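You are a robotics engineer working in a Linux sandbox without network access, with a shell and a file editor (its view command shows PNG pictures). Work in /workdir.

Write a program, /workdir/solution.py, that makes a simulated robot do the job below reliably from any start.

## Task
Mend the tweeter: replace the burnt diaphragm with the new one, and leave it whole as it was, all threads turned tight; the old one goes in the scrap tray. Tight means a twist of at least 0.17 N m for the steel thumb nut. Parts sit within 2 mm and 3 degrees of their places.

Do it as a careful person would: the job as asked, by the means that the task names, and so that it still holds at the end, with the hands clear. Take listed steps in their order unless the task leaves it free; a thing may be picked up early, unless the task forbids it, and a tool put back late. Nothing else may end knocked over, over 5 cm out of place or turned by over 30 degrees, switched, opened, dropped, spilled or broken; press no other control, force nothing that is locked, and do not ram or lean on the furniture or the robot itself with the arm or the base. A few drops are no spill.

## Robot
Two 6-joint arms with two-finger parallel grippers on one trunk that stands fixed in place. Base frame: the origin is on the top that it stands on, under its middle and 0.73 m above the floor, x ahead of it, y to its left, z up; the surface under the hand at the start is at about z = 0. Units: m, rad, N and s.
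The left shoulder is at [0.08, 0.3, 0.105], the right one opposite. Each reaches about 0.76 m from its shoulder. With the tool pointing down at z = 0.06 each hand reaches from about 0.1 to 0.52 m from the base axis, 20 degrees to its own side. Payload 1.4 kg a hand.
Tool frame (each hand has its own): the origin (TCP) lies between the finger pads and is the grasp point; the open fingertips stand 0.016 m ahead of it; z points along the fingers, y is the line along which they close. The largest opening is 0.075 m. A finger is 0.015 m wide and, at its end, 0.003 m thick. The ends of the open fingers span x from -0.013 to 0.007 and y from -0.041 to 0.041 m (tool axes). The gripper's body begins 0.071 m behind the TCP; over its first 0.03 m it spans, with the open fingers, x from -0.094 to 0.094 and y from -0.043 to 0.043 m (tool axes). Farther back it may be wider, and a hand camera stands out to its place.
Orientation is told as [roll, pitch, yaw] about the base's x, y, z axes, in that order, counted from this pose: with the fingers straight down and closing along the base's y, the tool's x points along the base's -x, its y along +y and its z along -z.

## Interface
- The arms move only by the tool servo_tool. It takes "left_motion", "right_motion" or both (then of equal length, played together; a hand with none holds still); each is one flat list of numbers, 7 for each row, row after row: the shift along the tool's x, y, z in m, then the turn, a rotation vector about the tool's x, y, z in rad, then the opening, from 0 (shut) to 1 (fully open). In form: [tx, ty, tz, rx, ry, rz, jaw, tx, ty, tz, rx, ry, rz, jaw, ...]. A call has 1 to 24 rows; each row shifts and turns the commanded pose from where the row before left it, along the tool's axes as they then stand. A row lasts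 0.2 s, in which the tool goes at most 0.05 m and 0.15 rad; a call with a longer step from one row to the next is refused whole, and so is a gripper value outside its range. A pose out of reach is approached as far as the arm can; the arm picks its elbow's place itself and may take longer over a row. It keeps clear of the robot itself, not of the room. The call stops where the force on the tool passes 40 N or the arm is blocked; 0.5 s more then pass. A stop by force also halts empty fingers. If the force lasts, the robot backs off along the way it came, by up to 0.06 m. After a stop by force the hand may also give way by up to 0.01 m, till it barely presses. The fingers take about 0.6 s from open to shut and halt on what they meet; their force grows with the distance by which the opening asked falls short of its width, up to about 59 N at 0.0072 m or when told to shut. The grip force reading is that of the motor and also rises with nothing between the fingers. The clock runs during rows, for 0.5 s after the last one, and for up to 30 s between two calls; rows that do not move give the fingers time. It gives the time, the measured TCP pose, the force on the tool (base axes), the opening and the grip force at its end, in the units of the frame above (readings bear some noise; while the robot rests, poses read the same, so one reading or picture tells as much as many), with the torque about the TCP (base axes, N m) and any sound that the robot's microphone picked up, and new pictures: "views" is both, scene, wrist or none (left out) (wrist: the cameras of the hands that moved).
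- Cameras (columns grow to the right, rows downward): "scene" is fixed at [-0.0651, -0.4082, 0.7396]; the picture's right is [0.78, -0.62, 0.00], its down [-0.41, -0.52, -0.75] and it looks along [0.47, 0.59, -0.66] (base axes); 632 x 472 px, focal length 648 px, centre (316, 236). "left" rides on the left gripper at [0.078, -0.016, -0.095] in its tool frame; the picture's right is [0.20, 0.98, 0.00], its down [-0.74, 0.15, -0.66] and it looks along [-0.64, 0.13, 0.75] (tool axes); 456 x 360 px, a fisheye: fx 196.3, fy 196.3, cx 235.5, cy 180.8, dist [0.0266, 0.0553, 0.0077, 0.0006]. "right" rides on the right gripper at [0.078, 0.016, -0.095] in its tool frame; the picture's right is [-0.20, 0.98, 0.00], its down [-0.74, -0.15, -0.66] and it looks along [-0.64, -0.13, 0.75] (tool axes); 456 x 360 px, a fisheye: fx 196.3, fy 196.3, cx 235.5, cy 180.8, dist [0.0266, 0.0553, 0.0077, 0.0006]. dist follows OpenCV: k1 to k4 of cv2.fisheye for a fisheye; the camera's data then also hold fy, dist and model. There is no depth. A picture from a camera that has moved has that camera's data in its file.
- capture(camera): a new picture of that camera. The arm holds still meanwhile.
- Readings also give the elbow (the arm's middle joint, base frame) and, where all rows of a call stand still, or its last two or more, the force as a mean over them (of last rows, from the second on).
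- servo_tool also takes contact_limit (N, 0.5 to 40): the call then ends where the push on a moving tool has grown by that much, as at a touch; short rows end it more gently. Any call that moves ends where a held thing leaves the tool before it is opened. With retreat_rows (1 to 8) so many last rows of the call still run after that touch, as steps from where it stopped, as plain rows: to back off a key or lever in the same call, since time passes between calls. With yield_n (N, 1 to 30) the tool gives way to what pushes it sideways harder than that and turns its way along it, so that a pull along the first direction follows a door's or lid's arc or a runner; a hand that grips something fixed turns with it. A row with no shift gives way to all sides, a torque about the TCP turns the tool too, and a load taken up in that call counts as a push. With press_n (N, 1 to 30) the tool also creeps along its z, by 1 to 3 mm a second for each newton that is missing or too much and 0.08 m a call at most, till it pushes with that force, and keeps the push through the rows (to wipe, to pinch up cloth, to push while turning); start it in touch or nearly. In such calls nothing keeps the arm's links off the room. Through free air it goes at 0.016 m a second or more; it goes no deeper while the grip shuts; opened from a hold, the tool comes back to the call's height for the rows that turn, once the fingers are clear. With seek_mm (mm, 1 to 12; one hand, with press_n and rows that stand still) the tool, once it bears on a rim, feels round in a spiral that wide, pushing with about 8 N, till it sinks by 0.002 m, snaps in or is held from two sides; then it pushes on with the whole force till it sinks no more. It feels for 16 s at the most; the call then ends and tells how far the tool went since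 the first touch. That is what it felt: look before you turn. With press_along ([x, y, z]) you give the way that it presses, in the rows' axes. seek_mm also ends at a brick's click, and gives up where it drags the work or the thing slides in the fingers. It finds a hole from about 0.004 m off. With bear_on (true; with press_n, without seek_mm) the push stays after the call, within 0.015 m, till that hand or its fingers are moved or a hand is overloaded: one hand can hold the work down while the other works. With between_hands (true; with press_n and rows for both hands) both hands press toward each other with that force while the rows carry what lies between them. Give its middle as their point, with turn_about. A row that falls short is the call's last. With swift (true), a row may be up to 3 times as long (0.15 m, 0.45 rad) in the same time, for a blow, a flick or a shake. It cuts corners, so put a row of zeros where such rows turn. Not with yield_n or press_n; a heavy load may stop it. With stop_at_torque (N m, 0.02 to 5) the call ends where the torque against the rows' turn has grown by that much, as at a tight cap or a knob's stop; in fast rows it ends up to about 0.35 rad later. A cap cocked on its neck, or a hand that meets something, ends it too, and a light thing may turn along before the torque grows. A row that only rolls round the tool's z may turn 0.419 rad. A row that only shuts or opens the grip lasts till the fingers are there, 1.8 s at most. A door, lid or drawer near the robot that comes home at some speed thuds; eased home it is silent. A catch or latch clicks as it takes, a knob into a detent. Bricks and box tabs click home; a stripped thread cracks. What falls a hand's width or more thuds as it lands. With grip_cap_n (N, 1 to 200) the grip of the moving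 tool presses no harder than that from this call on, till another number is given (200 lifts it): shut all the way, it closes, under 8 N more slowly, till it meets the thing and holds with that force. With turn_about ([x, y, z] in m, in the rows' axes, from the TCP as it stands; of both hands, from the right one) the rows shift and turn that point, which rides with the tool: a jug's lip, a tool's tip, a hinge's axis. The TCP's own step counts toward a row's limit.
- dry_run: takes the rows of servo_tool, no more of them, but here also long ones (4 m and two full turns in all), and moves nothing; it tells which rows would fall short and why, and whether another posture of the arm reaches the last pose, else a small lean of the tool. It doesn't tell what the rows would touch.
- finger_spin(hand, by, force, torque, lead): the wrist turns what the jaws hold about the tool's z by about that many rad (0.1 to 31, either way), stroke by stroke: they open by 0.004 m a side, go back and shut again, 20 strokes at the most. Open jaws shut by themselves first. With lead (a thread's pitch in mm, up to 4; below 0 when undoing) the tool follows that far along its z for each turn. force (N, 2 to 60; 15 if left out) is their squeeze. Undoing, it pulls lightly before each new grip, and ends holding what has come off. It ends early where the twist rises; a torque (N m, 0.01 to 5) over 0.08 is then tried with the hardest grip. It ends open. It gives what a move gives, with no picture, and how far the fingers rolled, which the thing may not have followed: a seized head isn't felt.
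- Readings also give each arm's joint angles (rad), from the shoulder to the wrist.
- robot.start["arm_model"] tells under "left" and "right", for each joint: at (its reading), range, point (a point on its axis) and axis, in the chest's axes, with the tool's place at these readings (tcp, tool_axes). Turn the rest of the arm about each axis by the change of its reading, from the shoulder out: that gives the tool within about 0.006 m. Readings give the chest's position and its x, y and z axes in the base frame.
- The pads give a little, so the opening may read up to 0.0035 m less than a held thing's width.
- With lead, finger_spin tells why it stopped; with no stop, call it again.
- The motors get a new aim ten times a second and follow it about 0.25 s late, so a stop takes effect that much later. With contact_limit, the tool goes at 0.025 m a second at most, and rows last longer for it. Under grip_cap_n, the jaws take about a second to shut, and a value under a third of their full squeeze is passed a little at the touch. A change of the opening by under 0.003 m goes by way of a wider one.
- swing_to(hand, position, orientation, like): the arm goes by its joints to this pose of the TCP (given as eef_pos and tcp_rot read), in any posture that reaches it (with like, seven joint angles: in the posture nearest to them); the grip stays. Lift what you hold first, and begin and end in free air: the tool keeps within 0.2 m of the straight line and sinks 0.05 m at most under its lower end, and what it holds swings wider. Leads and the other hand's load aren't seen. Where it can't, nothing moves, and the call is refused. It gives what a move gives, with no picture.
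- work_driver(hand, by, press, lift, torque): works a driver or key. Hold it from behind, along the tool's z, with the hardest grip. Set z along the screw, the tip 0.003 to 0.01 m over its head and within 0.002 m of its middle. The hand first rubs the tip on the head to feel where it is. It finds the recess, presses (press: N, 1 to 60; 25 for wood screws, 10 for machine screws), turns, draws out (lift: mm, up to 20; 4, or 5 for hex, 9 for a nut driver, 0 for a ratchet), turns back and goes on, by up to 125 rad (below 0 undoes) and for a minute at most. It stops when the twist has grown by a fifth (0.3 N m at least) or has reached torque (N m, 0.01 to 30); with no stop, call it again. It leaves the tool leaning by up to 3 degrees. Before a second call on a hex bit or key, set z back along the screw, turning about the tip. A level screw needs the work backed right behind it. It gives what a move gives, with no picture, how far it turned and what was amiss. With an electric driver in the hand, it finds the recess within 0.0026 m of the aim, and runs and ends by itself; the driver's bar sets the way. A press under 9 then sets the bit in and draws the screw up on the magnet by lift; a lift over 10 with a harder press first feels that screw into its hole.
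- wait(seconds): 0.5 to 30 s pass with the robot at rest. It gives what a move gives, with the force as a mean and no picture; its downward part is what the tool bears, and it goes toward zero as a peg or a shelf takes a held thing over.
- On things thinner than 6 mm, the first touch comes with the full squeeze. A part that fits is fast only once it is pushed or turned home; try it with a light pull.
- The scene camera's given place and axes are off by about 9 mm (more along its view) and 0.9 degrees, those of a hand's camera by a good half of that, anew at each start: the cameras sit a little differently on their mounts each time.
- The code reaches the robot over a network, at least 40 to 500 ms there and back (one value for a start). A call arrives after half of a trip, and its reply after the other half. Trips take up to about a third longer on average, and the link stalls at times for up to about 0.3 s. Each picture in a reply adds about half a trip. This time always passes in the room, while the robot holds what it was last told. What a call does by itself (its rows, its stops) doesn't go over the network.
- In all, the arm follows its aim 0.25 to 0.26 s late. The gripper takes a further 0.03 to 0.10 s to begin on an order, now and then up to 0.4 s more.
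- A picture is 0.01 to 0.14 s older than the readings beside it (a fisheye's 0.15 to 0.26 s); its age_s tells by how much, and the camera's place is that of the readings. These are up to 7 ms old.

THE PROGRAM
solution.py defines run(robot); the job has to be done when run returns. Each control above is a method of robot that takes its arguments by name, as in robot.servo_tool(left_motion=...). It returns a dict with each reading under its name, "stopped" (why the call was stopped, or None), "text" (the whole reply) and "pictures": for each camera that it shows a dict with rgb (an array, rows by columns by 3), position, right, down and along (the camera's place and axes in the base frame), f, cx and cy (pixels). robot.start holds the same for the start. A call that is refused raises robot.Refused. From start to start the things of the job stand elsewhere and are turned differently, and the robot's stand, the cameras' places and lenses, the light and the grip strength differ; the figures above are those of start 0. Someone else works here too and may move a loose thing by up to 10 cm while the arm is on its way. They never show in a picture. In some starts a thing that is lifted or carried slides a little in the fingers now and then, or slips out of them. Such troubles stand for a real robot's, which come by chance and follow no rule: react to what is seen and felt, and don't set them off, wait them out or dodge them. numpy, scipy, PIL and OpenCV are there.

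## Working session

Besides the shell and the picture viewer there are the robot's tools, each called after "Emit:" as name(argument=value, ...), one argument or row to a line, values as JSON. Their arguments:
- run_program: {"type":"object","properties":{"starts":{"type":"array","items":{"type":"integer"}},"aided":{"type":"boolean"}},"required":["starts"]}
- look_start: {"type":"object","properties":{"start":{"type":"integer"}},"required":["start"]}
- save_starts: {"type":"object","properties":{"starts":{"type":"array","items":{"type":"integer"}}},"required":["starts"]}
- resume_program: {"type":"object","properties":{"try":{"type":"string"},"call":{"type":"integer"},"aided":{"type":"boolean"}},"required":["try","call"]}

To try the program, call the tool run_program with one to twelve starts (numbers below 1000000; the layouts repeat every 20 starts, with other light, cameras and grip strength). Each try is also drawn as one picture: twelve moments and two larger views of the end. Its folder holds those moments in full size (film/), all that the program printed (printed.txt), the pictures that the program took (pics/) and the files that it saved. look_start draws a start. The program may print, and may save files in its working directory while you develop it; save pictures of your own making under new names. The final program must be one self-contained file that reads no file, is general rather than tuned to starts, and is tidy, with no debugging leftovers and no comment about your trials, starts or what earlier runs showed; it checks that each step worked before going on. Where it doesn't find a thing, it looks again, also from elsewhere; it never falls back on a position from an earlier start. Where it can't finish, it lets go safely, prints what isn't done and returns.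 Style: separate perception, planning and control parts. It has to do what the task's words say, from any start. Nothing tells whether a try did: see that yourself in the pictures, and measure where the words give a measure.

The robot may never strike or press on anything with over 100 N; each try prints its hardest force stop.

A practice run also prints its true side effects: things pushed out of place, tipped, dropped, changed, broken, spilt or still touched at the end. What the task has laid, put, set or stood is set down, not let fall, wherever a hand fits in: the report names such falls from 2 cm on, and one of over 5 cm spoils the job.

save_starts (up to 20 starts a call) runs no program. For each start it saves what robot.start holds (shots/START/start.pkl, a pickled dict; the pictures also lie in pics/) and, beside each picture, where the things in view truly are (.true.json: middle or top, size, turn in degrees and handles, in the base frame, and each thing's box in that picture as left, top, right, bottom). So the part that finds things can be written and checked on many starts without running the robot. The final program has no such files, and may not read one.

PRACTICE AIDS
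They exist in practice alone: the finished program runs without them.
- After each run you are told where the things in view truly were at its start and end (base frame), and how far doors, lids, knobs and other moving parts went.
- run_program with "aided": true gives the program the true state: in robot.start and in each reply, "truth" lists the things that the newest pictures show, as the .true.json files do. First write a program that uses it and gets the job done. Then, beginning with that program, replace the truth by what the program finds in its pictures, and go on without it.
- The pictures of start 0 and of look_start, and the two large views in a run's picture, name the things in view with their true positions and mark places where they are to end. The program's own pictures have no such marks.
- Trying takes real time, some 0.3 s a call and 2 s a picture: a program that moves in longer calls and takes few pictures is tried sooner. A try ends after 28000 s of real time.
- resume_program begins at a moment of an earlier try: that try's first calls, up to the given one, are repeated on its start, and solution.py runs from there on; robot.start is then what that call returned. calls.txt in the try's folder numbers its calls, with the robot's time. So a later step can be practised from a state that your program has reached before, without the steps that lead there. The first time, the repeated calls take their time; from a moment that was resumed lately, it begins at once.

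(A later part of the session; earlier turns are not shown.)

```bash
cd /workdir && cat src/d_planning.py
```

```text
# ---------------------------------------------------------------------------------------------
# Planning
# ---------------------------------------------------------------------------------------------

def grip_pose(kind, pose, yaw, lean):
    """The tool's pose for holding a thing that has the given pose; `yaw` counts in the world."""
    tips, depth = kind.grip
    hand = hand_pose((0, 0, 0), yaw - yaw_of(pose), lean) @ frame((0.002, 0, -depth))
    return pose @ shifted(hand, UP * (tips - carry(hand, FINGERTIP * (1, 0, 1))[2]))


def lowest(hand):
    return carry(hand, HAND_CORNERS)[:, 2].min()


def tip_grip_pose(thing, yaw, lean, side=1):
    """The tool's pose for holding a thing with the very fingertips, however it rests.

    It is held by its widest part; the cover by its knob, or by its wall at one `side`.
    """
    if by_wall(thing):
        rim = thing.pose @ frame(axes=UPSIDE_DOWN)
        yaw -= yaw_of(rim)
        wall = side * (COVER.radius - COVER_WALL / 2) * heading(yaw + np.pi / 2)
        hand = rim @ hand_pose(wall - 0.004 * heading(yaw), yaw, lean)
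    else:
        height = COVER.height - 0.002 if thing.kind is COVER else thing.kind.waist
        hand = hand_pose(carry(thing.pose, UP * height), yaw, lean)
    hand = hand @ frame((0.001, 0, -0.009))
    return shifted(hand, UP * max(thing.bottom - lowest(hand), 0))


def by_wall(thing):
    """Whether the thing has to be taken by its wall, as the cover when it lies open."""
    return thing.kind is COVER and thing.upturned


def grip_width(thing):
    return COVER_WALL if by_wall(thing) else thing.kind.width


def tipping_leans(thing):
    """The leans from which the hand can turn a toppled thing up by a quarter, the best first."""
    if thing.kind is NUT:
        return -0.7, -0.55, -0.4
    if thing.upturned:
        return (-0.45,) if by_wall(thing) else (-0.7,)
    return -0.7, -0.4, -0.1


def way_out(thing, hand):
    """The direction in which the fingers leave a thing, and how far they go to be clear of it."""
    if thing.kind is COVER and thing.toppled:
        return -hand[:3, 2], 0.025
    return UP, thing.top - carry(hand, FINGERTIP * (1, 0, 1))[2] + 0.005


def held_askew(thing):
    """Whether a thing is held at such a slant that it cannot be set down the usual way."""
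    return thing.local[2, 2] > -np.cos(0.65)


def loose_opening(width):
    """The opening with which the fingers come to a thing of this width, and leave it."""
    return min(width + 0.012, MAX_OPENING)


def clearance(hand, jaws, points):
    """How far the hand with these jaws stays from those points that rise above its fingertips."""
    higher = carry(inverse(hand), points[points[:, 2] > carry(hand, FINGERTIP * (1, 0, 1))[2] - 0.001])
    return min(solid.distance(higher).min(initial=1.0) for solid in jaws + [PALM, CAMERA, WRIST])


class Planner:
    """Chooses grips, resting places, lookouts and ways."""

    def __init__(self, scene):
        self.scene, self.calibration = scene, scene.calibration
        self.linkage = scene.calibration.linkage
        self.failed_grips = []

    def room(self, hand):
        """How far the joints are from their limits at this pose."""
        start = self.linkage.home.copy()
        start[0] = self.linkage.bearing(hand[:3, 3])
        return self.calibration.joints(hand, start)[1]

    def reachable(self, hand):
        """The pose with the fingers leaning outward as far as the arm needs to get there."""
        axis = np.cross(heading(self.linkage.bearing(hand[:3, 3])), UP)
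        for _ in range(12):
            if self.room(hand) > 0.01:
                break
            hand = nudged(hand, np.r_[0, 0, 0, 0.05 * axis])
        return hand

    def yaw(self, hand):
        """The hand's heading, counted so that it runs on evenly over the wrist's range."""
        bearing = self.linkage.bearing(hand[:3, 3])
        return bearing + wrap(hand_yaw(hand) - bearing)

    def obstacles(self, ignoring):
        """Points on the things, on the arm's own stand, and on a fence behind and beside the board."""
        stand = [circle(0.065, z, self.linkage.points[0][:2])[:, :3] for z in (0.05, 0.1, 0.15)]
        (deep, wide), heights = BOARD_HALF, np.arange(0, 0.25, 0.03)
        fence = [(deep + 0.02 + 0.6 * z, y, z) for z in heights for y in np.arange(-wide, wide, 0.03)]
        fence += [(x, wide, z) for z in heights[1:] for x in np.arange(-deep - 0.1, deep + 0.1, 0.03)]
        things = [thing.points for thing in self.scene.besides(ignoring)]
        return np.vstack(stand + things + [carry(self.scene.board, fence)])

    def best(self, choices, costs, opening, ignoring):
        """Of several choices, the one with the most room for hand and joints at the least cost.

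        A choice is a tool pose, or several that all have to work; the first of them is given.
        """
        points, jaws = self.obstacles(ignoring), fingers(opening)

        def ease(hand):
            swing = abs(self.yaw(hand) - self.linkage.bearing(hand[:3, 3]))
            free = clearance(hand, jaws, points)
            return 100 * min(free, 0.012) + 400 * min(free, 0) - 0.1 * swing

        choices = [np.reshape(hands, (-1, 4, 4)) for hands in choices]
        scores = [min(map(ease, hands)) - cost for hands, cost in zip(choices, costs)]
        best, best_score = None, -np.inf
        for index in np.argsort(scores)[::-1]:
            if scores[index] < best_score:
                break
            room = min(self.room(shifted(hand, UP * height))
                       for hand in choices[index] for height in (0, 0.03))
            score = scores[index] + 2 * min(room - 0.15, 0)
            if room > 0 and score > best_score:
                best, best_score = choices[index][0], score
        if best is None:
            raise Trouble("its place is out of reach")
        return best

    def yaws(self, pose):
        """Headings of the hand, in steps that include those of the studs."""
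        first, step = yaw_of(self.scene.magnet.pose), np.pi / 12
        first += step * np.round((self.linkage.bearing(pose[:3, 3]) - first) / step)
        return first + step * np.arange(-7, 8)

    def grip(self, thing):
        """The tool's pose for taking a thing; if possible not one that has just failed."""
        hands, costs = zip(*(self.tipping_grips(thing) if thing.toppled else self.usual_grips(thing)))
        costs = [cost + sum(norm(gap(hand, failed) * np.repeat((20, 1), 3)) < 0.3
                            for failed in self.failed_grips) for hand, cost in zip(hands, costs)]
        return self.best(hands, costs, loose_opening(grip_width(thing)), thing)

    def usual_grips(self, thing):
        """Tool poses for taking a thing that is the right way up, each with its cost.

        The cover is best taken so that two holes show. A nut that is hemmed in is taken from the side.
        """
        kind = thing.kind
        leans = kind.leans if thing.axis[2] > 0.98 else (0.2, 0.4, 0.0, 0.6, -0.2, -0.4)
        for yaw in self.yaws(thing.pose):
            turned = abs(wrap(yaw - yaw_of(thing.pose), STUD_ANGLES[1])) if kind is COVER else 0
            for rank, lean in enumerate(leans):
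                hand = grip_pose(kind, thing.pose, yaw, lean)
                if -0.5 < hand_lean(hand) < 0.7:
                    yield hand, 0.2 * rank + turned + 3 * abs(hand[2, 1])
            if kind is NUT:
                yield tip_grip_pose(thing, yaw, 0.8), 1.5

    def tipping_grips(self, thing):
        """Tool poses for taking a toppled thing; those cost least from which it can be turned up."""
        kind, along = thing.kind, np.arctan2(thing.axis[1], thing.axis[0])
        turning = [(lean, 0.3 * rank) for rank, lean in enumerate(tipping_leans(thing))]
        moving = [(lean, 2 + 0.5 * abs(lean - 0.2)) for lean in (-0.1, 0.2, 0.5, 0.8)]
        if thing.upturned:
            yaws = [(yaw, turning + moving) for yaw in self.yaws(thing.pose)]
        elif kind is NUT:
            yaws = [(along, turning)] + [(along + i * np.pi / 2, moving) for i in range(4)]
            yaws += [(yaw, [(lean, cost + 1) for lean, cost in moving]) for yaw in self.yaws(thing.pose)]
        else:
            yaws = [(along, turning)] + [(along, moving), (along + np.pi, moving)][:2 * (kind is not COVER)]
        for yaw, leans in yaws:
            for lean, cost in leans:
                for side in (1, -1) if by_wall(thing) else (1,):
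                    hand = tip_grip_pose(thing, yaw, lean, side)
                    yield hand, cost + 3 * abs(hand[2, 1])

    def landing(self, thing, place, alike=False):
        """The pose in which a held thing comes to a place; if `alike`, turned by thirds only."""
        in_hand = hand_yaw(thing.carrier.pose) - yaw_of(thing.pose)
        yaws = yaw_of(place) + STUD_ANGLES if alike else self.yaws(place) - in_hand
        hands = [upright(*place[:3, 3], yaw) @ inverse(thing.local) for yaw in yaws]
        opening = loose_opening(thing.kind.width)
        return self.best(hands, np.zeros(len(hands)), opening, thing) @ thing.local

    def free_places(self, thing, step):
        """Places on the board within easy reach, and the room that a thing would have at each."""
        scene, kind = self.scene, thing.kind
        x, y = (np.arange(-half, half, step) for half in BOARD_HALF - kind.radius - 0.02)
        places = carry(scene.board, [(a, b, 0) for a in x for b in y])
        stretch = apart(places, self.linkage.points[0])
        places = places[(stretch > 0.2) & (stretch < 0.42)]
        return places, np.min([apart(places, other.middle) - other.kind.radius - kind.radius
                               - (0.015 if other.kind in (NEW, MAGNET) else 0)
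                               for other in scene.besides(thing)], axis=0)

    def parking(self, thing):
        """The pose in which a held thing is set down, near the tweeter and with room round it."""
        if held_askew(thing):
            return self.tipping_place(thing)
        places, room = self.free_places(thing, 0.01)
        cost = apart(places, self.scene.magnet.foot) + 10 * np.maximum(0.035 - room, 0)
        return self.landing(thing, upright(*places[cost.argmin()]))

    def tipping_place(self, thing):
        """The pose in which a thing that is held askew is put down.

        It is turned up by a quarter if the grip allows that, and so placed that the next grip will.
        """
        kind, to_hand = thing.kind, inverse(thing.local)

        def held(lean, yaw=0.0, place=np.zeros(3)):
            """The thing on a place, or as near over it as the hand allows."""
            pose = resting(kind, (hand_pose(place, yaw, lean) @ thing.local)[:3, :3], place)
            return Thing(kind, shifted(pose, UP * max(place[2] + 0.001 - lowest(pose @ to_hand), 0)))

        def quarters(lean):
            return np.arccos(np.clip(held(lean).axis[2], -1, 1)) / (np.pi / 2)

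        def cost(lean):
            left, askew, fall = round(quarters(lean)), abs(wrap(quarters(lean), 1)), held(lean).bottom
            unsure = askew > (0.25 if kind is NUT else 0.08 if left == 1 else 0.45)
            return left + askew + 0.02 * abs(lean - 0.2) + 20 * fall + 3 * unsure + 9 * (fall > 0.012)

        lean = min(np.arange(-0.7, 1.21 if kind is COVER else 0.91, 0.05), key=cost)
        left, axis = round(quarters(lean)), held(lean).axis
        own = np.arctan2(axis[1], axis[0]) if left == 1 else 0.0
        # The farther back the next grip leans, the more the wrist needs the hand turned aside.
        sequels = [(0.45 - 1.15 * back + more, back, 0.3 * rank)
                   for rank, back in enumerate(tipping_leans(held(lean))) for more in (0, 0.45)[:left]]
        if not left:
            sequels = [(aside, kind.leans[0], 0) for aside in (0.3, 0.9, 1.5)]
        choices, costs = [], []
        for place, room in zip(*self.free_places(thing, 0.03)):
            for aside, next_lean, extra in sequels if room > 0.01 else []:
                for yaw in self.linkage.bearing(place) + np.array([aside, -aside]):
                    put = held(lean, yaw - own, place)
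                    choices.append([put.pose @ to_hand, tip_grip_pose(put, yaw, next_lean)])
                    costs.append(extra + apart(place, thing.foot) + 20 * max(0.035 - room, 0))
        return self.best(choices, costs, loose_opening(kind.width), thing) @ thing.local

    def into_tray(self, thing, tray):
        """The tool's pose for laying a thing in the tray, leaning as little as the reach allows."""
        floor, hands, costs = shifted(tray.pose, UP * (TRAY_WALL + 0.0015)), [], []
        for lean in np.arange(0.15, 0.9, 0.1):
            for yaw in self.yaws(floor)[3:-3]:
                hands.append(grip_pose(thing.kind, floor, yaw, lean))
                costs.append(lean)
        return self.best(hands, costs, loose_opening(thing.kind.width), thing)

    def route(self, start, goal, load):
        """Tool poses that lead up, across over everything, and down to the goal."""
        hanging = HAND_CORNERS
        if load:
            hanging = np.vstack([hanging, carry(load.local, load.kind.points)])
        sweep = 0.09 + 0.07 * max(abs(hand_lean(start)), abs(hand_lean(goal))) ** 2
        others = [(thing.middle, thing.kind.radius + sweep, thing.top)
                  for thing in self.scene.besides(load)]
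        turned = self.yaw(goal) - self.yaw(start)
        step = gap(nudged(goal, np.r_[0, 0, 0, 0, 0, -turned]), start)
        count = int(max(norm(step[:3]) / 0.03, (abs(turned) + norm(step[3:])) / 0.14)) + 1
        poses = [nudged(nudged(start, step * share), np.r_[0, 0, 0, 0, 0, turned * share])
                 for share in np.linspace(0, 1, count + 1)]
        margin = 0.012 + max([0] + [thing.top - thing.bottom for thing in self.scene.things if thing.lost])
        lifts = []
        for pose in poses:
            level = max([BOARD_TOP + COVER.height] + [top for middle, reach, top in others
                                                      if apart(middle, pose[:3, 3]) < reach])
            lifts.append(max(level + margin - carry(pose, hanging)[:, 2].min(), 0))
        lifts = ndimage.maximum_filter1d(lifts, 3)
        return [self.reachable(shifted(pose, UP * lift)) for pose, lift in zip(poses, lifts)] + [goal]

    def stroke_range(self, nut):
        """The headings between which the hand can turn a nut."""
        ends = []
        for way in (-1, 1):
            yaw = self.linkage.bearing(nut.foot)
            while self.room(shifted(grip_pose(NUT, nut.pose, yaw + way * 0.05, NUT.leans[0]),
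                                    UP * 0.012)) > 0.03:
                yaw += way * 0.05
            ends.append(yaw)
        return ends

    def overviews(self):
        """Tool poses from which the camera sees the bench in front of the robot."""
        return [hand_pose((0.24, 0.2, 0.19), -0.4, 0.3), hand_pose((0.27, 0.08, 0.19), -0.7, 0.3),
                hand_pose((0.28, 0.26, 0.18), 0.2, 0.25), hand_pose((0.33, -0.02, 0.17), -0.9, 0.45)]

    def survey(self):
        """Tool poses round the tweeter, varied enough to teach the calibration."""
        stations = (((-0.02, 0.12, 0.135), 0.0), ((-0.02, 0.1, 0.13), 0.9), ((-0.04, 0.2, 0.12), 0.3),
                    ((-0.02, 0.04, 0.125), 0.7), ((-0.02, 0.03, 0.125), -0.7),
                    ((-0.02, 0.05, 0.125), -2.0), ((-0.06, 0.15, 0.085), -1.2))
        return [hand_pose(self.scene.magnet.foot + offset, yaw, 0.1) for offset, yaw in stations]

    def lookouts(self, thing):
        """Tool poses for seeking a thing: first round the place where it was, then farther off."""
        place, bearing = thing.middle, self.linkage.bearing(thing.middle)
        height = 0.16 if apart(place, self.scene.magnet.foot) < 0.12 or thing.top > 0.1 else 0.14
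        near = [hand_pose(np.r_[place[:2], height] - 0.02 * heading(bearing + turned),
                          bearing + turned, 0.25) for turned in (0, 1.3, -1.3)]
        points, jaws = self.obstacles(thing), fingers(MAX_OPENING)
        return [hand for hand in near
                if self.room(hand) > 0 and clearance(hand, jaws, points) > 0] + self.overviews()

    def closeups(self, thing):
        """Two tool poses that give the camera a near and free view of a thing from different sides.

        Where there is no room right over the thing, they lie nearer to the tweeter.
        """
        place, others = thing.middle, self.scene.besides(thing)
        points, jaws = self.obstacles(thing), fingers(MAX_OPENING)
        height = max([place[2] + 0.085] + [other.top + 0.035 for other in others + [thing]
                                           if apart(other.middle, place) < other.kind.radius + 0.08])
        for share in (0, 0.12, 0.25):
            over, options = np.r_[(place + share * (self.scene.magnet.foot - place))[:2], height], []
            for yaw in self.yaws(thing.pose):
                hand = self.reachable(hand_pose(over + 0.02 * heading(yaw), yaw, 0.1))
                eye = (hand @ self.calibration.mount())[:3, 3]
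                hidden = np.min([other.depth(eye, thing.points) for other in others], 0) < 0.95
                if self.room(hand) > 0 and clearance(hand, jaws, points) > 0.01:
                    swing = abs(yaw - self.linkage.bearing(place))
                    options.append((yaw, 3 * hidden.mean() + 0.2 * swing ** 2 + hand[2, 2], hand))
            pairs = [(0.7 * abs(second[0] - first[0] - 1.8) + first[1] + second[1], first[2], second[2])
                     for first in options for second in options if second[0] > first[0] + 1]
            if pairs:
                return min(pairs, key=lambda pair: pair[0])[1:]
        return ()
```

```bash
cd /workdir && cat src/e_control.py
```

```text
# ---------------------------------------------------------------------------------------------
# Control
# ---------------------------------------------------------------------------------------------

class Arm:
    """Moves the left arm. All poses are true ones; the calibration turns them into readings.

    `load` is the thing that it carries, `width` that of what the fingers hold or are about to.
    """

    def __init__(self, robot, calibration):
        self.robot, self.calibration, self.linkage = robot, calibration, calibration.linkage
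        self.load, self.width = None, 0.0
        self.note(robot.start)
        self.command, self.asked = self.read, MAX_OPENING

    def note(self, reply):
        axes = Rotation.from_euler("xyz", reply["left_tcp_rot"]).as_matrix() @ UPSIDE_DOWN
        self.read = frame(reply["left_eef_pos"], axes)
        told = np.array(reply["left_joint angles"])[self.linkage.used]
        self.joints = self.linkage.solve(self.read, told)[0]
        self.opening, self.grip_force = reply["left_opening"], reply["left_grip_force"]
        self.torque = reply["left_ft_torque"][2]
        self.refresh()

    def refresh(self):
        self.pose = self.calibration.tool(self.joints)

    @property
    def aim(self):
        """Where the tool would be if it followed its command exactly."""
        return self.calibration.tool(self.linkage.solve(self.command, self.joints)[0])

    def holds(self):
        """Whether the fingers are shut on something as wide as what they were to take."""
        return self.grip_force > 5 and abs(self.opening - self.width) < min(0.005, 0.8 * self.width)

    def play(self, steps, **options):
        """Plays steps of a pose, or None to stand still, and an opening. Tells why it stopped."""
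        limit = 0.44 if options.get("swift") else 0.149
        joints, command, rows = self.joints, self.command, []
        for pose, opening in steps:
            goal = command
            if pose is not None:
                joints, room = self.calibration.joints(pose, joints)
                if room < -0.008:
                    raise Trouble("the way leads out of the arm's reach")
                goal = self.linkage.chain(joints)[0]
            for following in between(command, goal, 0.049, limit):
                step, command = inverse(command) @ following, following
                rows.append(np.r_[step[:3, 3], turn_vector(step[:3, :3]), opening / MAX_OPENING])
        self.command, self.asked = command, steps[-1][1]
        for first in range(0, len(rows), 24):
            try:
                reply = self.robot.servo_tool(
                    left_motion=np.ravel(rows[first:first + 24]).tolist(), **options)
            except self.robot.Refused as refusal:
                self.command = self.read
                raise Trouble(f"the arm refused to move: {refusal}") from refusal
            self.note(reply)
            if reply["stopped"] or "out of reach" in reply["text"]:
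                self.command = self.read
                return reply["stopped"] or "out of reach"
        return None

    def move(self, *poses, pace=0.03, opening=None):
        """Takes the command through poses; a new opening is taken up after the first of them."""
        steps, start, asked = [], self.aim, self.asked
        for pose in poses:
            steps += [(step, asked) for step in between(start, pose, pace, 0.14)]
            start, asked = pose, opening or asked
        stopped = self.play(steps + [(None, asked)])
        if self.load and not self.holds():
            raise Trouble("it slipped from the fingers")
        if stopped:
            raise Trouble("the arm was stopped on its way")

    def approach(self, target, pace=0.01):
        """Moves the command by what the tool lacks to the target, which makes up for its sag."""
        self.move(nudged(self.aim, gap(target, self.pose)), pace=pace)

    def descend(self, target, heights, way=UP):
        """Brings the tool to a pose in steps from one side, always making up for most of what it is off.

        It never turns back on the way, so the joints' friction keeps its sense.
        """
        above = gap(self.pose, target)[:3] @ way
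        for height in heights:
            off = 0.7 * gap(shifted(target, way * above), self.pose)
            back = max(off[:3] @ way - (above - height) / 2, 0)
            self.move(shifted(nudged(self.aim, off), way * (height - above - back)), pace=0.006)
            above = height

    def settle(self, target, tolerance=0.001):
        """Brings the tool itself, not only its command, to the target."""
        for _ in range(3):
            error = gap(target, self.pose)
            if norm(error[:2]) < tolerance and abs(error[2]) < 0.0012 and norm(error[3:]) < 0.015:
                break
            self.approach(target)

    def set_fingers(self, opening):
        self.play([(None, opening)] * 2)

    def squeeze(self, by):
        self.set_fingers(max(self.width - by, 0))

    def release(self):
        self.set_fingers(max(self.asked, loose_opening(self.width)))

    def lower(self):
        """Lowers the tool straight down till it touches something."""
        self.play([(shifted(self.aim, UP * (0.01 - self.aim[2, 3])), self.asked)], contact_limit=10)

    def picture(self):
        picture = self.robot.capture(camera="left")["pictures"]["left"]
        return View(picture, self.opening, self.calibration.mount())

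    def stow_other_arm(self):
        """Draws the idle right hand back and aside."""
        self.robot.servo_tool(right_motion=[0.03, -0.012, -0.008, 0, 0, 0, 1] * 4)
```

```bash
cd /workdir && cat src/f_job.py
```

```text
# ---------------------------------------------------------------------------------------------
# The job
# ---------------------------------------------------------------------------------------------

LIGHT_SQUEEZE = 0.0035
FIRM_SQUEEZE = 0.007
TIGHT_STOP = 0.38
MOST_STEPS = 70
MOST_MISHAPS_IN_A_ROW = 8
SEAT_LEADS = {NEW: POLE_HEIGHT, CAP: 0.006, COVER: 0.016, NUT: 0.0065}
SEAT_TOLERANCES = {NEW: 0.0015, CAP: 0.0015, COVER: 0.0018, NUT: 0.0025}
SEARCH_PATTERN = [np.zeros(3)] * 3 + [0.0012 * heading(sixths * np.pi / 3)
                                      for sixths in (0, 3, 1, 4, 2, 5)]


class Job:
    """Does the repair with the left hand, looking and checking as it goes."""

    def __init__(self, robot):
        calibration = Calibration(robot.start)
        self.arm, self.scene = Arm(robot, calibration), Scene(calibration)
        self.planner = Planner(self.scene)
        self.parts, self.done, self.tried_in_tray = [], set(), False

    # Looking

    def look(self, **options):
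        view = self.arm.picture()
        self.scene.observe(view, self.arm.joints, **options)
        self.arm.refresh()
        return view

    def look_from(self, hand):
        self.travel(hand, MAX_OPENING)
        return self.look()

    def travel(self, goal, opening=None):
        arm = self.arm
        sag = UP * max(arm.aim[2, 3] - arm.pose[2, 3], 0)
        route = self.planner.route(arm.pose, goal, arm.load)
        arm.move(*[shifted(pose, sag) for pose in route], opening=opening)

    def survey(self):
        """Finds the board and the tweeter, and learns the arm's errors, and lists the parts."""
        arm, scene = self.arm, self.scene
        arm.stow_other_arm()
        for lookout in self.planner.overviews():
            arm.move(shifted(arm.aim, UP * max(0.15 - arm.aim[2, 3], 0)), lookout)
            view = arm.picture()
            if ((scene.board is not None or scene.find_board(view, arm.joints))
                    and scene.find_tweeter(view, arm.joints)):
                break
        else:
            raise Trouble("the tweeter is not in sight")
        arm.refresh()
        cover, cap, burnt = (scene.add(kind, scene.seat(kind), scene.magnet)
                             for kind in (COVER, CAP, BURNT))
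        nuts = [scene.add(NUT, scene.seat(NUT, stud), scene.magnet) for stud in range(3)]
        for station in self.planner.survey():
            self.travel(station)
            view = self.look(windows=(14, 8, 4, 2.5, 2), tips=True)
            if apart(view.eye, scene.magnet.foot) < 0.14:
                scene.find_studs(view)
        if len(scene.stud_turns) < 3:
            raise Trouble("the thumb nuts are not in sight")
        new, scene.tray = (scene.add(kind, scene.magnet.pose) for kind in (NEW, TRAY))
        new.lost = scene.tray.lost = True
        self.parts = [burnt, new, cap, cover] + nuts

    def seek(self, thing):
        """Looks for a thing from here and from one lookout after another; then beside the board too.

        What seems to be a loose part is only believed once two close views bear it out.
        """
        scene, lookouts, tried = self.scene, self.planner.lookouts(thing), []
        for lookout, margin in [(None, 0)] + [(hand, m) for m in (0, 0.06) for hand in lookouts]:
            view = self.look() if lookout is None else self.look_from(lookout)
            if scene.find(view, thing, self.arm.joints):
                thing.lost = False
                return
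            for guess in scene.guesses(view, thing, margin)[:3] if thing in self.parts else []:
                if any(norm(guess.foot - place) < 0.015 for place in tried):
                    continue
                tried.append(guess.foot)
                views = [self.look_from(hand) for hand in self.planner.closeups(guess)]
                pose = scene.identify(views, guess) if views else None
                if pose is not None:
                    thing.put(pose)
                    thing.lost = False
                    return
        raise Trouble(f"the {thing.kind.name} is not in sight")

    def spot(self, thing, reach=0.008):
        """Corrects the place of a thing from a new picture."""
        scene, view = self.scene, self.look()
        if thing.carrier is scene.magnet:
            agree, sought = view.tweeter_support
            if sought > 30 and agree < 0.3 * sought:
                scene.magnet.lost = True
                raise Trouble("the tweeter is not where it was")
            return
        pose = scene.locate(view, thing, min(reach, 0.005) if thing.astray else reach)
        if pose is not None:
            thing.put(pose, thing.carrier)
        elif not thing.astray:
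            thing.lost = True
            raise Trouble(f"the {thing.kind.name} is not where it was")

    def sits(self, thing, seat):
        """Whether a new picture shows the thing well centred in its seat."""
        scene = self.scene
        thing.put(seat, scene.magnet)
        view = self.look()
        pose = scene.gauge(view, thing, seat[2, 3]) if thing.kind is NUT else scene.locate(view, thing)
        return pose is not None and apart(pose[:3, 3], thing.foot) < SEAT_TOLERANCES[thing.kind]

    # Taking and setting down

    def reach_for(self, thing, hand):
        """Brings the open fingers round a thing, watching that it stays where it is."""
        arm, grip = self.arm, inverse(thing.pose) @ hand
        arm.width, (way, clear) = grip_width(thing), way_out(thing, hand)
        self.travel(shifted(hand, way * (clear + 0.015)), loose_opening(arm.width))
        self.spot(thing, 0.015)
        arm.approach(shifted(thing.pose @ grip, way * (clear + 0.005)))
        self.spot(thing)
        arm.descend(thing.pose @ grip, (clear, 0.005, 0.0), way)
        if thing.kind is not NUT or not thing.toppled:
            self.spot(thing)
        arm.settle(thing.pose @ grip, 0.0012)

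    def take(self, thing):
        """Grips a thing, learns how it lies in the hand, and lifts it clear."""
        arm, kind, hand = self.arm, thing.kind, self.planner.grip(thing)
        self.planner.failed_grips.append(hand)
        self.reach_for(thing, hand)
        arm.squeeze(FIRM_SQUEEZE if kind is COVER else LIGHT_SQUEEZE)
        if not arm.holds():
            raise Trouble("the fingers did not meet it")
        if kind is not NUT or not thing.toppled:
            self.spot(thing, 0.005)
        on_studs = kind is COVER and apart(thing.foot, self.scene.magnet.foot) < 0.02
        thing.put(thing.pose, arm)
        arm.load, start = thing, arm.pose
        for height in (0.006, 0.014, 0.028) if on_studs else (0.014,):
            arm.approach(shifted(start, UP * height), pace=0.006)
        self.planner.failed_grips.clear()

    def check_grip(self, thing):
        """Looks how the held thing lies in the fingers. Tells whether it is as it was taken."""
        pose = self.scene.in_hand(self.look(), thing, self.arm.pose)
        if pose is None:
            return False
        change = gap(pose, thing.pose)
        steady = norm(change[:3]) < 0.002 and norm(change[3:5]) < 0.05
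        if thing.kind is COVER or not steady:
            thing.put(pose, self.arm)
        return steady

    def let_go(self, pose, carrier=None):
        """Opens the fingers and draws them back from the thing, which is left in the given pose."""
        arm, thing = self.arm, self.arm.load
        arm.load = None
        thing.put(pose, carrier)
        arm.release()
        way, clear = way_out(thing, arm.pose)
        arm.approach(shifted(arm.pose, way * (clear + 0.007)))

    def press(self, hand, depth, pace=0.005):
        """Lowers the command till it lies `depth` below the given pose of the tool."""
        aim = nudged(self.arm.aim, gap(hand, self.arm.pose))
        aim[2, 3] = hand[2, 3] - depth
        self.arm.move(aim, pace=pace)

    def set_down(self, thing):
        """Puts the held thing on a free place of the board."""
        place, toppled = self.planner.parking(thing), thing.toppled or held_askew(thing)
        self.travel(shifted(place, UP * 0.015) @ inverse(thing.local))
        if not toppled:
            self.check_grip(thing)
        self.press(place @ inverse(thing.local), 0.002)
        self.let_go(shifted(place, np.r_[(thing.foot - place[:3, 3])[:2], 0]))
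        if toppled:
            thing.lost = True
            self.travel(self.planner.lookouts(thing)[0])
        else:
            self.spot(thing)

    def insert(self, thing, seat):
        """Brings the held thing down into a seat that guides it over the last of the way."""
        arm, magnet, lead = self.arm, self.scene.magnet, SEAT_LEADS[thing.kind]
        clear = BOARD_TOP + STUD_TOP + 0.01 - seat[2, 3]
        seat = inverse(magnet.pose) @ seat

        def hand(offset=0.0):
            return shifted(magnet.pose @ seat, offset) @ inverse(thing.local)

        def lacking():
            return arm.pose[2, 3] - hand()[2, 3]

        def check_grip():
            if not self.check_grip(thing):
                raise Trouble("it has slid in the fingers")

        self.travel(hand(UP * (clear + 0.006)))
        check_grip()
        if clear > lead + 0.02:
            arm.descend(hand(), (clear - 0.002, lead + 0.018))
        for count, offset in enumerate(SEARCH_PATTERN):
            arm.approach(hand(offset + UP * (lead + 0.012)))
            if count == 0 or thing.kind is not NUT:
                check_grip()
            arm.descend(hand(offset), lead + np.array([0.008, 0.005, 0.002, -0.004]))
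            if lacking() > lead - 0.0025:
                arm.move(shifted(arm.aim, -UP * 0.002))
            if lacking() < lead - 0.0025:
                break
            if thing.kind is NUT:
                # Standing on the stud's end, the nut is at a known height: a picture tells the rest.
                pose = self.scene.gauge(self.look(), thing, BOARD_TOP + STUD_TOP)
                if pose is None:
                    raise Trouble("it has slid in the fingers")
                thing.put(pose, arm)
        else:
            raise Trouble("it does not find its seat")
        enough = 0.002 if thing.kind is NUT else 0.0013
        for _ in range(5):
            if lacking() > 0.008:
                arm.descend(hand(), (0.007,))
            arm.move(shifted(arm.aim, -UP * (lacking() + 0.001)), pace=0.004)
            for _ in range(2):
                if lacking() > enough:
                    self.wiggle()
            if lacking() <= enough:
                return
            arm.approach(hand(UP * 0.011))
            self.check_grip(thing)
        raise Trouble("it does not go down into its seat")

    def wiggle(self):
        """Works the held thing round and to and fro, a little beyond the joints' friction."""
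        middle = self.arm.aim
        outward = heading(self.planner.linkage.bearing(middle[:3, 3]))
        self.arm.move(*[nudged(middle, np.r_[0.004 * np.sin(phase) * outward
                                             + 0.0025 * np.cos(phase) * np.cross(UP, outward),
                                             0.02 * np.sin(2 * phase) * UP])
                        for phase in np.arange(12) * np.pi / 6], middle)

    # Turning the nuts

    def stroke(self, nut, start, end, squeeze, press=0.0, **options):
        """Takes a new grip at one heading and turns the nut to another. Tells why it stopped."""
        arm, loose, shut = self.arm, loose_opening(NUT.width), NUT.width - squeeze

        def arc(first, last, pace, rise, opening):
            shares = np.linspace(0, 1, int(np.ceil(abs(last - first) / pace)) + 1)[1:]
            return [(shifted(grip_pose(NUT, nut.pose, first + (last - first) * share, NUT.leans[0]),
                             UP * rise(share)), opening) for share in shares]

        yaw = self.planner.yaw(arm.aim)
        steps = [(grip_pose(NUT, nut.pose, yaw, NUT.leans[0]), arm.asked), (None, loose)]
        steps += arc(yaw, start, 0.42, lambda share: 0, loose) + [(None, loose), (None, shut)]
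        travel = THREAD_PITCH * (end - start) / (2 * np.pi)
        if options:
            arm.play(steps, swift=True)
            stopped = arm.play(arc(start, end, 0.1, lambda share: travel * share - press, shut),
                               **options)
        else:
            stopped = arm.play(steps + arc(start, end, 0.42, lambda share: travel * share - press,
                                           shut), swift=True)
        if not arm.holds():
            raise Trouble("the fingers did not meet it")
        down = self.scene.seat(NUT)[2, 3]
        height = np.clip(nut.foot[2] + travel, down, down + THREAD_LENGTH)
        nut.put(upright(*nut.foot[:2], height), self.scene.magnet)
        return stopped

    def comes_off(self, nut):
        """Pulls lightly on the gripped nut. Tells whether it follows."""
        arm, start, aim = self.arm, self.arm.pose, self.arm.aim
        arm.move(shifted(aim, UP * 0.016), pace=0.005)
        if arm.pose[2, 3] - start[2, 3] < 0.0075 or not arm.holds():
            return False
        nut.put(arm.pose @ inverse(start) @ nut.pose, arm)
        arm.load = nut
        return True

    def reach_for_nut(self, nut):
        bearing = self.planner.linkage.bearing(nut.foot)
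        self.reach_for(nut, grip_pose(NUT, nut.pose, bearing, NUT.leans[0]))

    def unscrew(self, nut):
        """Turns a nut up its stud till it follows a pull."""
        self.reach_for_nut(nut)
        self.arm.squeeze(LIGHT_SQUEEZE)
        low, high = self.planner.stroke_range(nut)
        top = self.scene.seat(NUT)[2, 3] + THREAD_LENGTH
        for _ in range(24):
            if nut.foot[2] > top - 0.3 * THREAD_PITCH and self.comes_off(nut):
                return
            self.stroke(nut, low, high, LIGHT_SQUEEZE)
        raise Trouble("it does not come off its stud")

    def run_down(self, nut):
        """Spins a nut from the start of its thread till it is nearly down."""
        low, high = self.planner.stroke_range(nut)
        nearly = self.scene.seat(NUT)[2, 3] + 0.15 * THREAD_PITCH
        while (left := 2 * np.pi * (nut.foot[2] - nearly) / THREAD_PITCH) > 1:
            self.stroke(nut, high, max(low, high - left), LIGHT_SQUEEZE, press=0.003)

    def tighten(self, nut):
        """Turns a nut on till a firm stroke is stopped, and the next one is stopped at once."""
        start, resisted = np.mean(self.planner.stroke_range(nut)) + 1.15, False
        for _ in range(24):
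            stopped = self.stroke(nut, start, start - 2.3, FIRM_SQUEEZE, press=0.002,
                                  stop_at_torque=TIGHT_STOP)
            slid = not stopped and self.arm.torque > 0.3
            halted = bool(stopped) and "torque" in stopped
            if resisted and (slid or halted and start - self.planner.yaw(self.arm.pose) < 1.0):
                return
            resisted = slid or halted
        raise Trouble("it does not get tight")

    # The steps of the repair

    def put_aside(self, thing):
        self.done.discard(thing)
        if thing.kind is NUT and thing.carrier is self.scene.magnet:
            self.unscrew(thing)
        else:
            self.take(thing)
        self.set_down(thing)

    def scrap(self, thing):
        """Lays a thing in the tray. If it has fallen in, one try is made to lay it down anew."""
        arm, tray = self.arm, self.scene.tray
        if thing.carrier is not tray or not self.tried_in_tray:
            self.tried_in_tray = thing.carrier is tray
            self.take(thing)
            self.travel(shifted(self.planner.into_tray(thing, tray), UP * 0.04))
            self.spot(tray, 0.015)
            hand = self.planner.into_tray(thing, tray)
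            arm.approach(shifted(hand, UP * 0.035))
            self.press(hand, 0.001, pace=0.007)
            self.let_go(thing.pose)
            thing.lost = True
            self.seek(thing)
        if thing.carrier is not tray:
            raise Trouble("it does not lie in the tray")
        self.done.add(thing)

    def put_in(self, thing):
        """Lays a part in its seat, or, if it is there, makes sure that it still sits well."""
        kind, scene = thing.kind, self.scene
        if thing.carrier is scene.magnet:
            self.travel((self.planner.closeups(thing) or self.planner.lookouts(thing))[0])
            seat = thing.pose
        else:
            self.take(thing)
            seat = self.planner.landing(thing, scene.seat(kind), alike=kind is COVER)
            self.insert(thing, seat)
            self.let_go(thing.pose, scene.magnet)
        if not self.sits(thing, upright(*scene.seat(kind)[:3, 3], yaw_of(seat))):
            raise Trouble("it does not sit in its place")
        self.done.add(thing)

    def screw_on(self, nut):
        arm, scene = self.arm, self.scene
        if nut.carrier is scene.magnet:
            self.reach_for_nut(nut)
        else:
            self.take(nut)
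            if held_askew(nut):
                raise Trouble("it could only be taken from the side")
            start = shifted(scene.seat(NUT, scene.free_studs(nut)[0]), UP * THREAD_LENGTH)
            start = inverse(scene.magnet.pose) @ self.planner.landing(nut, start)
            self.insert(nut, scene.magnet.pose @ start)
            view, start = self.look(), scene.magnet.pose @ start
            seen = scene.gauge(view, nut, start[2, 3])
            if seen is None or apart(seen[:3, 3], start[:3, 3]) > 0.0025:
                raise Trouble("it is not on its stud")
            arm.load = None
            nut.put(start, scene.magnet)
            arm.release()
            self.run_down(nut)
        self.tighten(nut)
        arm.load, seat = nut, upright(*nut.foot[:2], scene.seat(NUT)[2, 3])
        self.let_go(seat, scene.magnet)
        if not self.sits(nut, seat):
            raise Trouble("it is not down on the cover")
        self.done.add(nut)

    # The order of the steps

    def next_step(self):
        """The step that is due and the thing it is for, or None when all is done.

        The parts are listed from the bottom up. Before the lowest one that is not done is seen to,
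        whatever sits above it or lies astray is put aside.
        """
        scene = self.scene
        if self.arm.load:
            return self.set_down, self.arm.load
        for thing in [scene.magnet] + scene.things:
            if thing.lost:
                return self.seek, thing
        for index, part in enumerate(self.parts):
            if part not in self.done:
                for other in reversed(self.parts[index:]):
                    if other.astray or other.carrier is scene.magnet and other.kind is not part.kind:
                        return self.put_aside, other
                return {BURNT: self.scrap, NUT: self.screw_on}.get(part.kind, self.put_in), part
        return None

    def recover(self, thing):
        """After a mishap a part is sought anew unless it is still held, and the one below checked."""
        arm = self.arm
        if thing.kind in (CAP, COVER):
            self.done.discard(self.parts[self.parts.index(thing) - 1])
        if arm.load and arm.holds():
            return
        if arm.load:
            thing.put(upright(*thing.foot[:2], BOARD_TOP))
        arm.load, thing.lost = None, True
        arm.release()

    def mend(self):
        self.survey()
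        mishaps = 0
        for _ in range(MOST_STEPS):
            if (due := self.next_step()) is None:
                return
            step, thing = due
            try:
                step(thing)
                if step not in (self.seek, self.set_down):
                    mishaps = 0
            except Trouble as trouble:
                print(f"{thing.kind.name}: {trouble}")
                self.recover(thing)
                mishaps += 1
                if mishaps == MOST_MISHAPS_IN_A_ROW:
                    raise
        raise Trouble("too many steps had to be done again")

    def withdraw(self):
        """Leaves the hand empty, open and clear of the things."""
        arm = self.arm
        if arm.load:
            arm.lower()
            self.let_go(arm.load.pose)
        if self.scene.magnet:
            self.travel(self.planner.overviews()[0], MAX_OPENING)

    def undone(self):
        """What is still wanting, in words."""
        wanted = {BURNT: "in the scrap tray", NUT: "screwed on tight"}
        return [f"the {part.kind.name} is not {wanted.get(part.kind, 'in its place')}"
                for part in self.parts if part not in self.done]


def run(robot):
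    job = Job(robot)
    try:
        job.mend()
        print("The tweeter is mended.")
    except Exception as trouble:
        print(f"Given up: {trouble}. Not done: {'; '.join(job.undone()) or 'the whole repair'}.")
    try:
        job.withdraw()
    except Trouble as trouble:
        print(f"The hand could not be drawn clear: {trouble}.")
```

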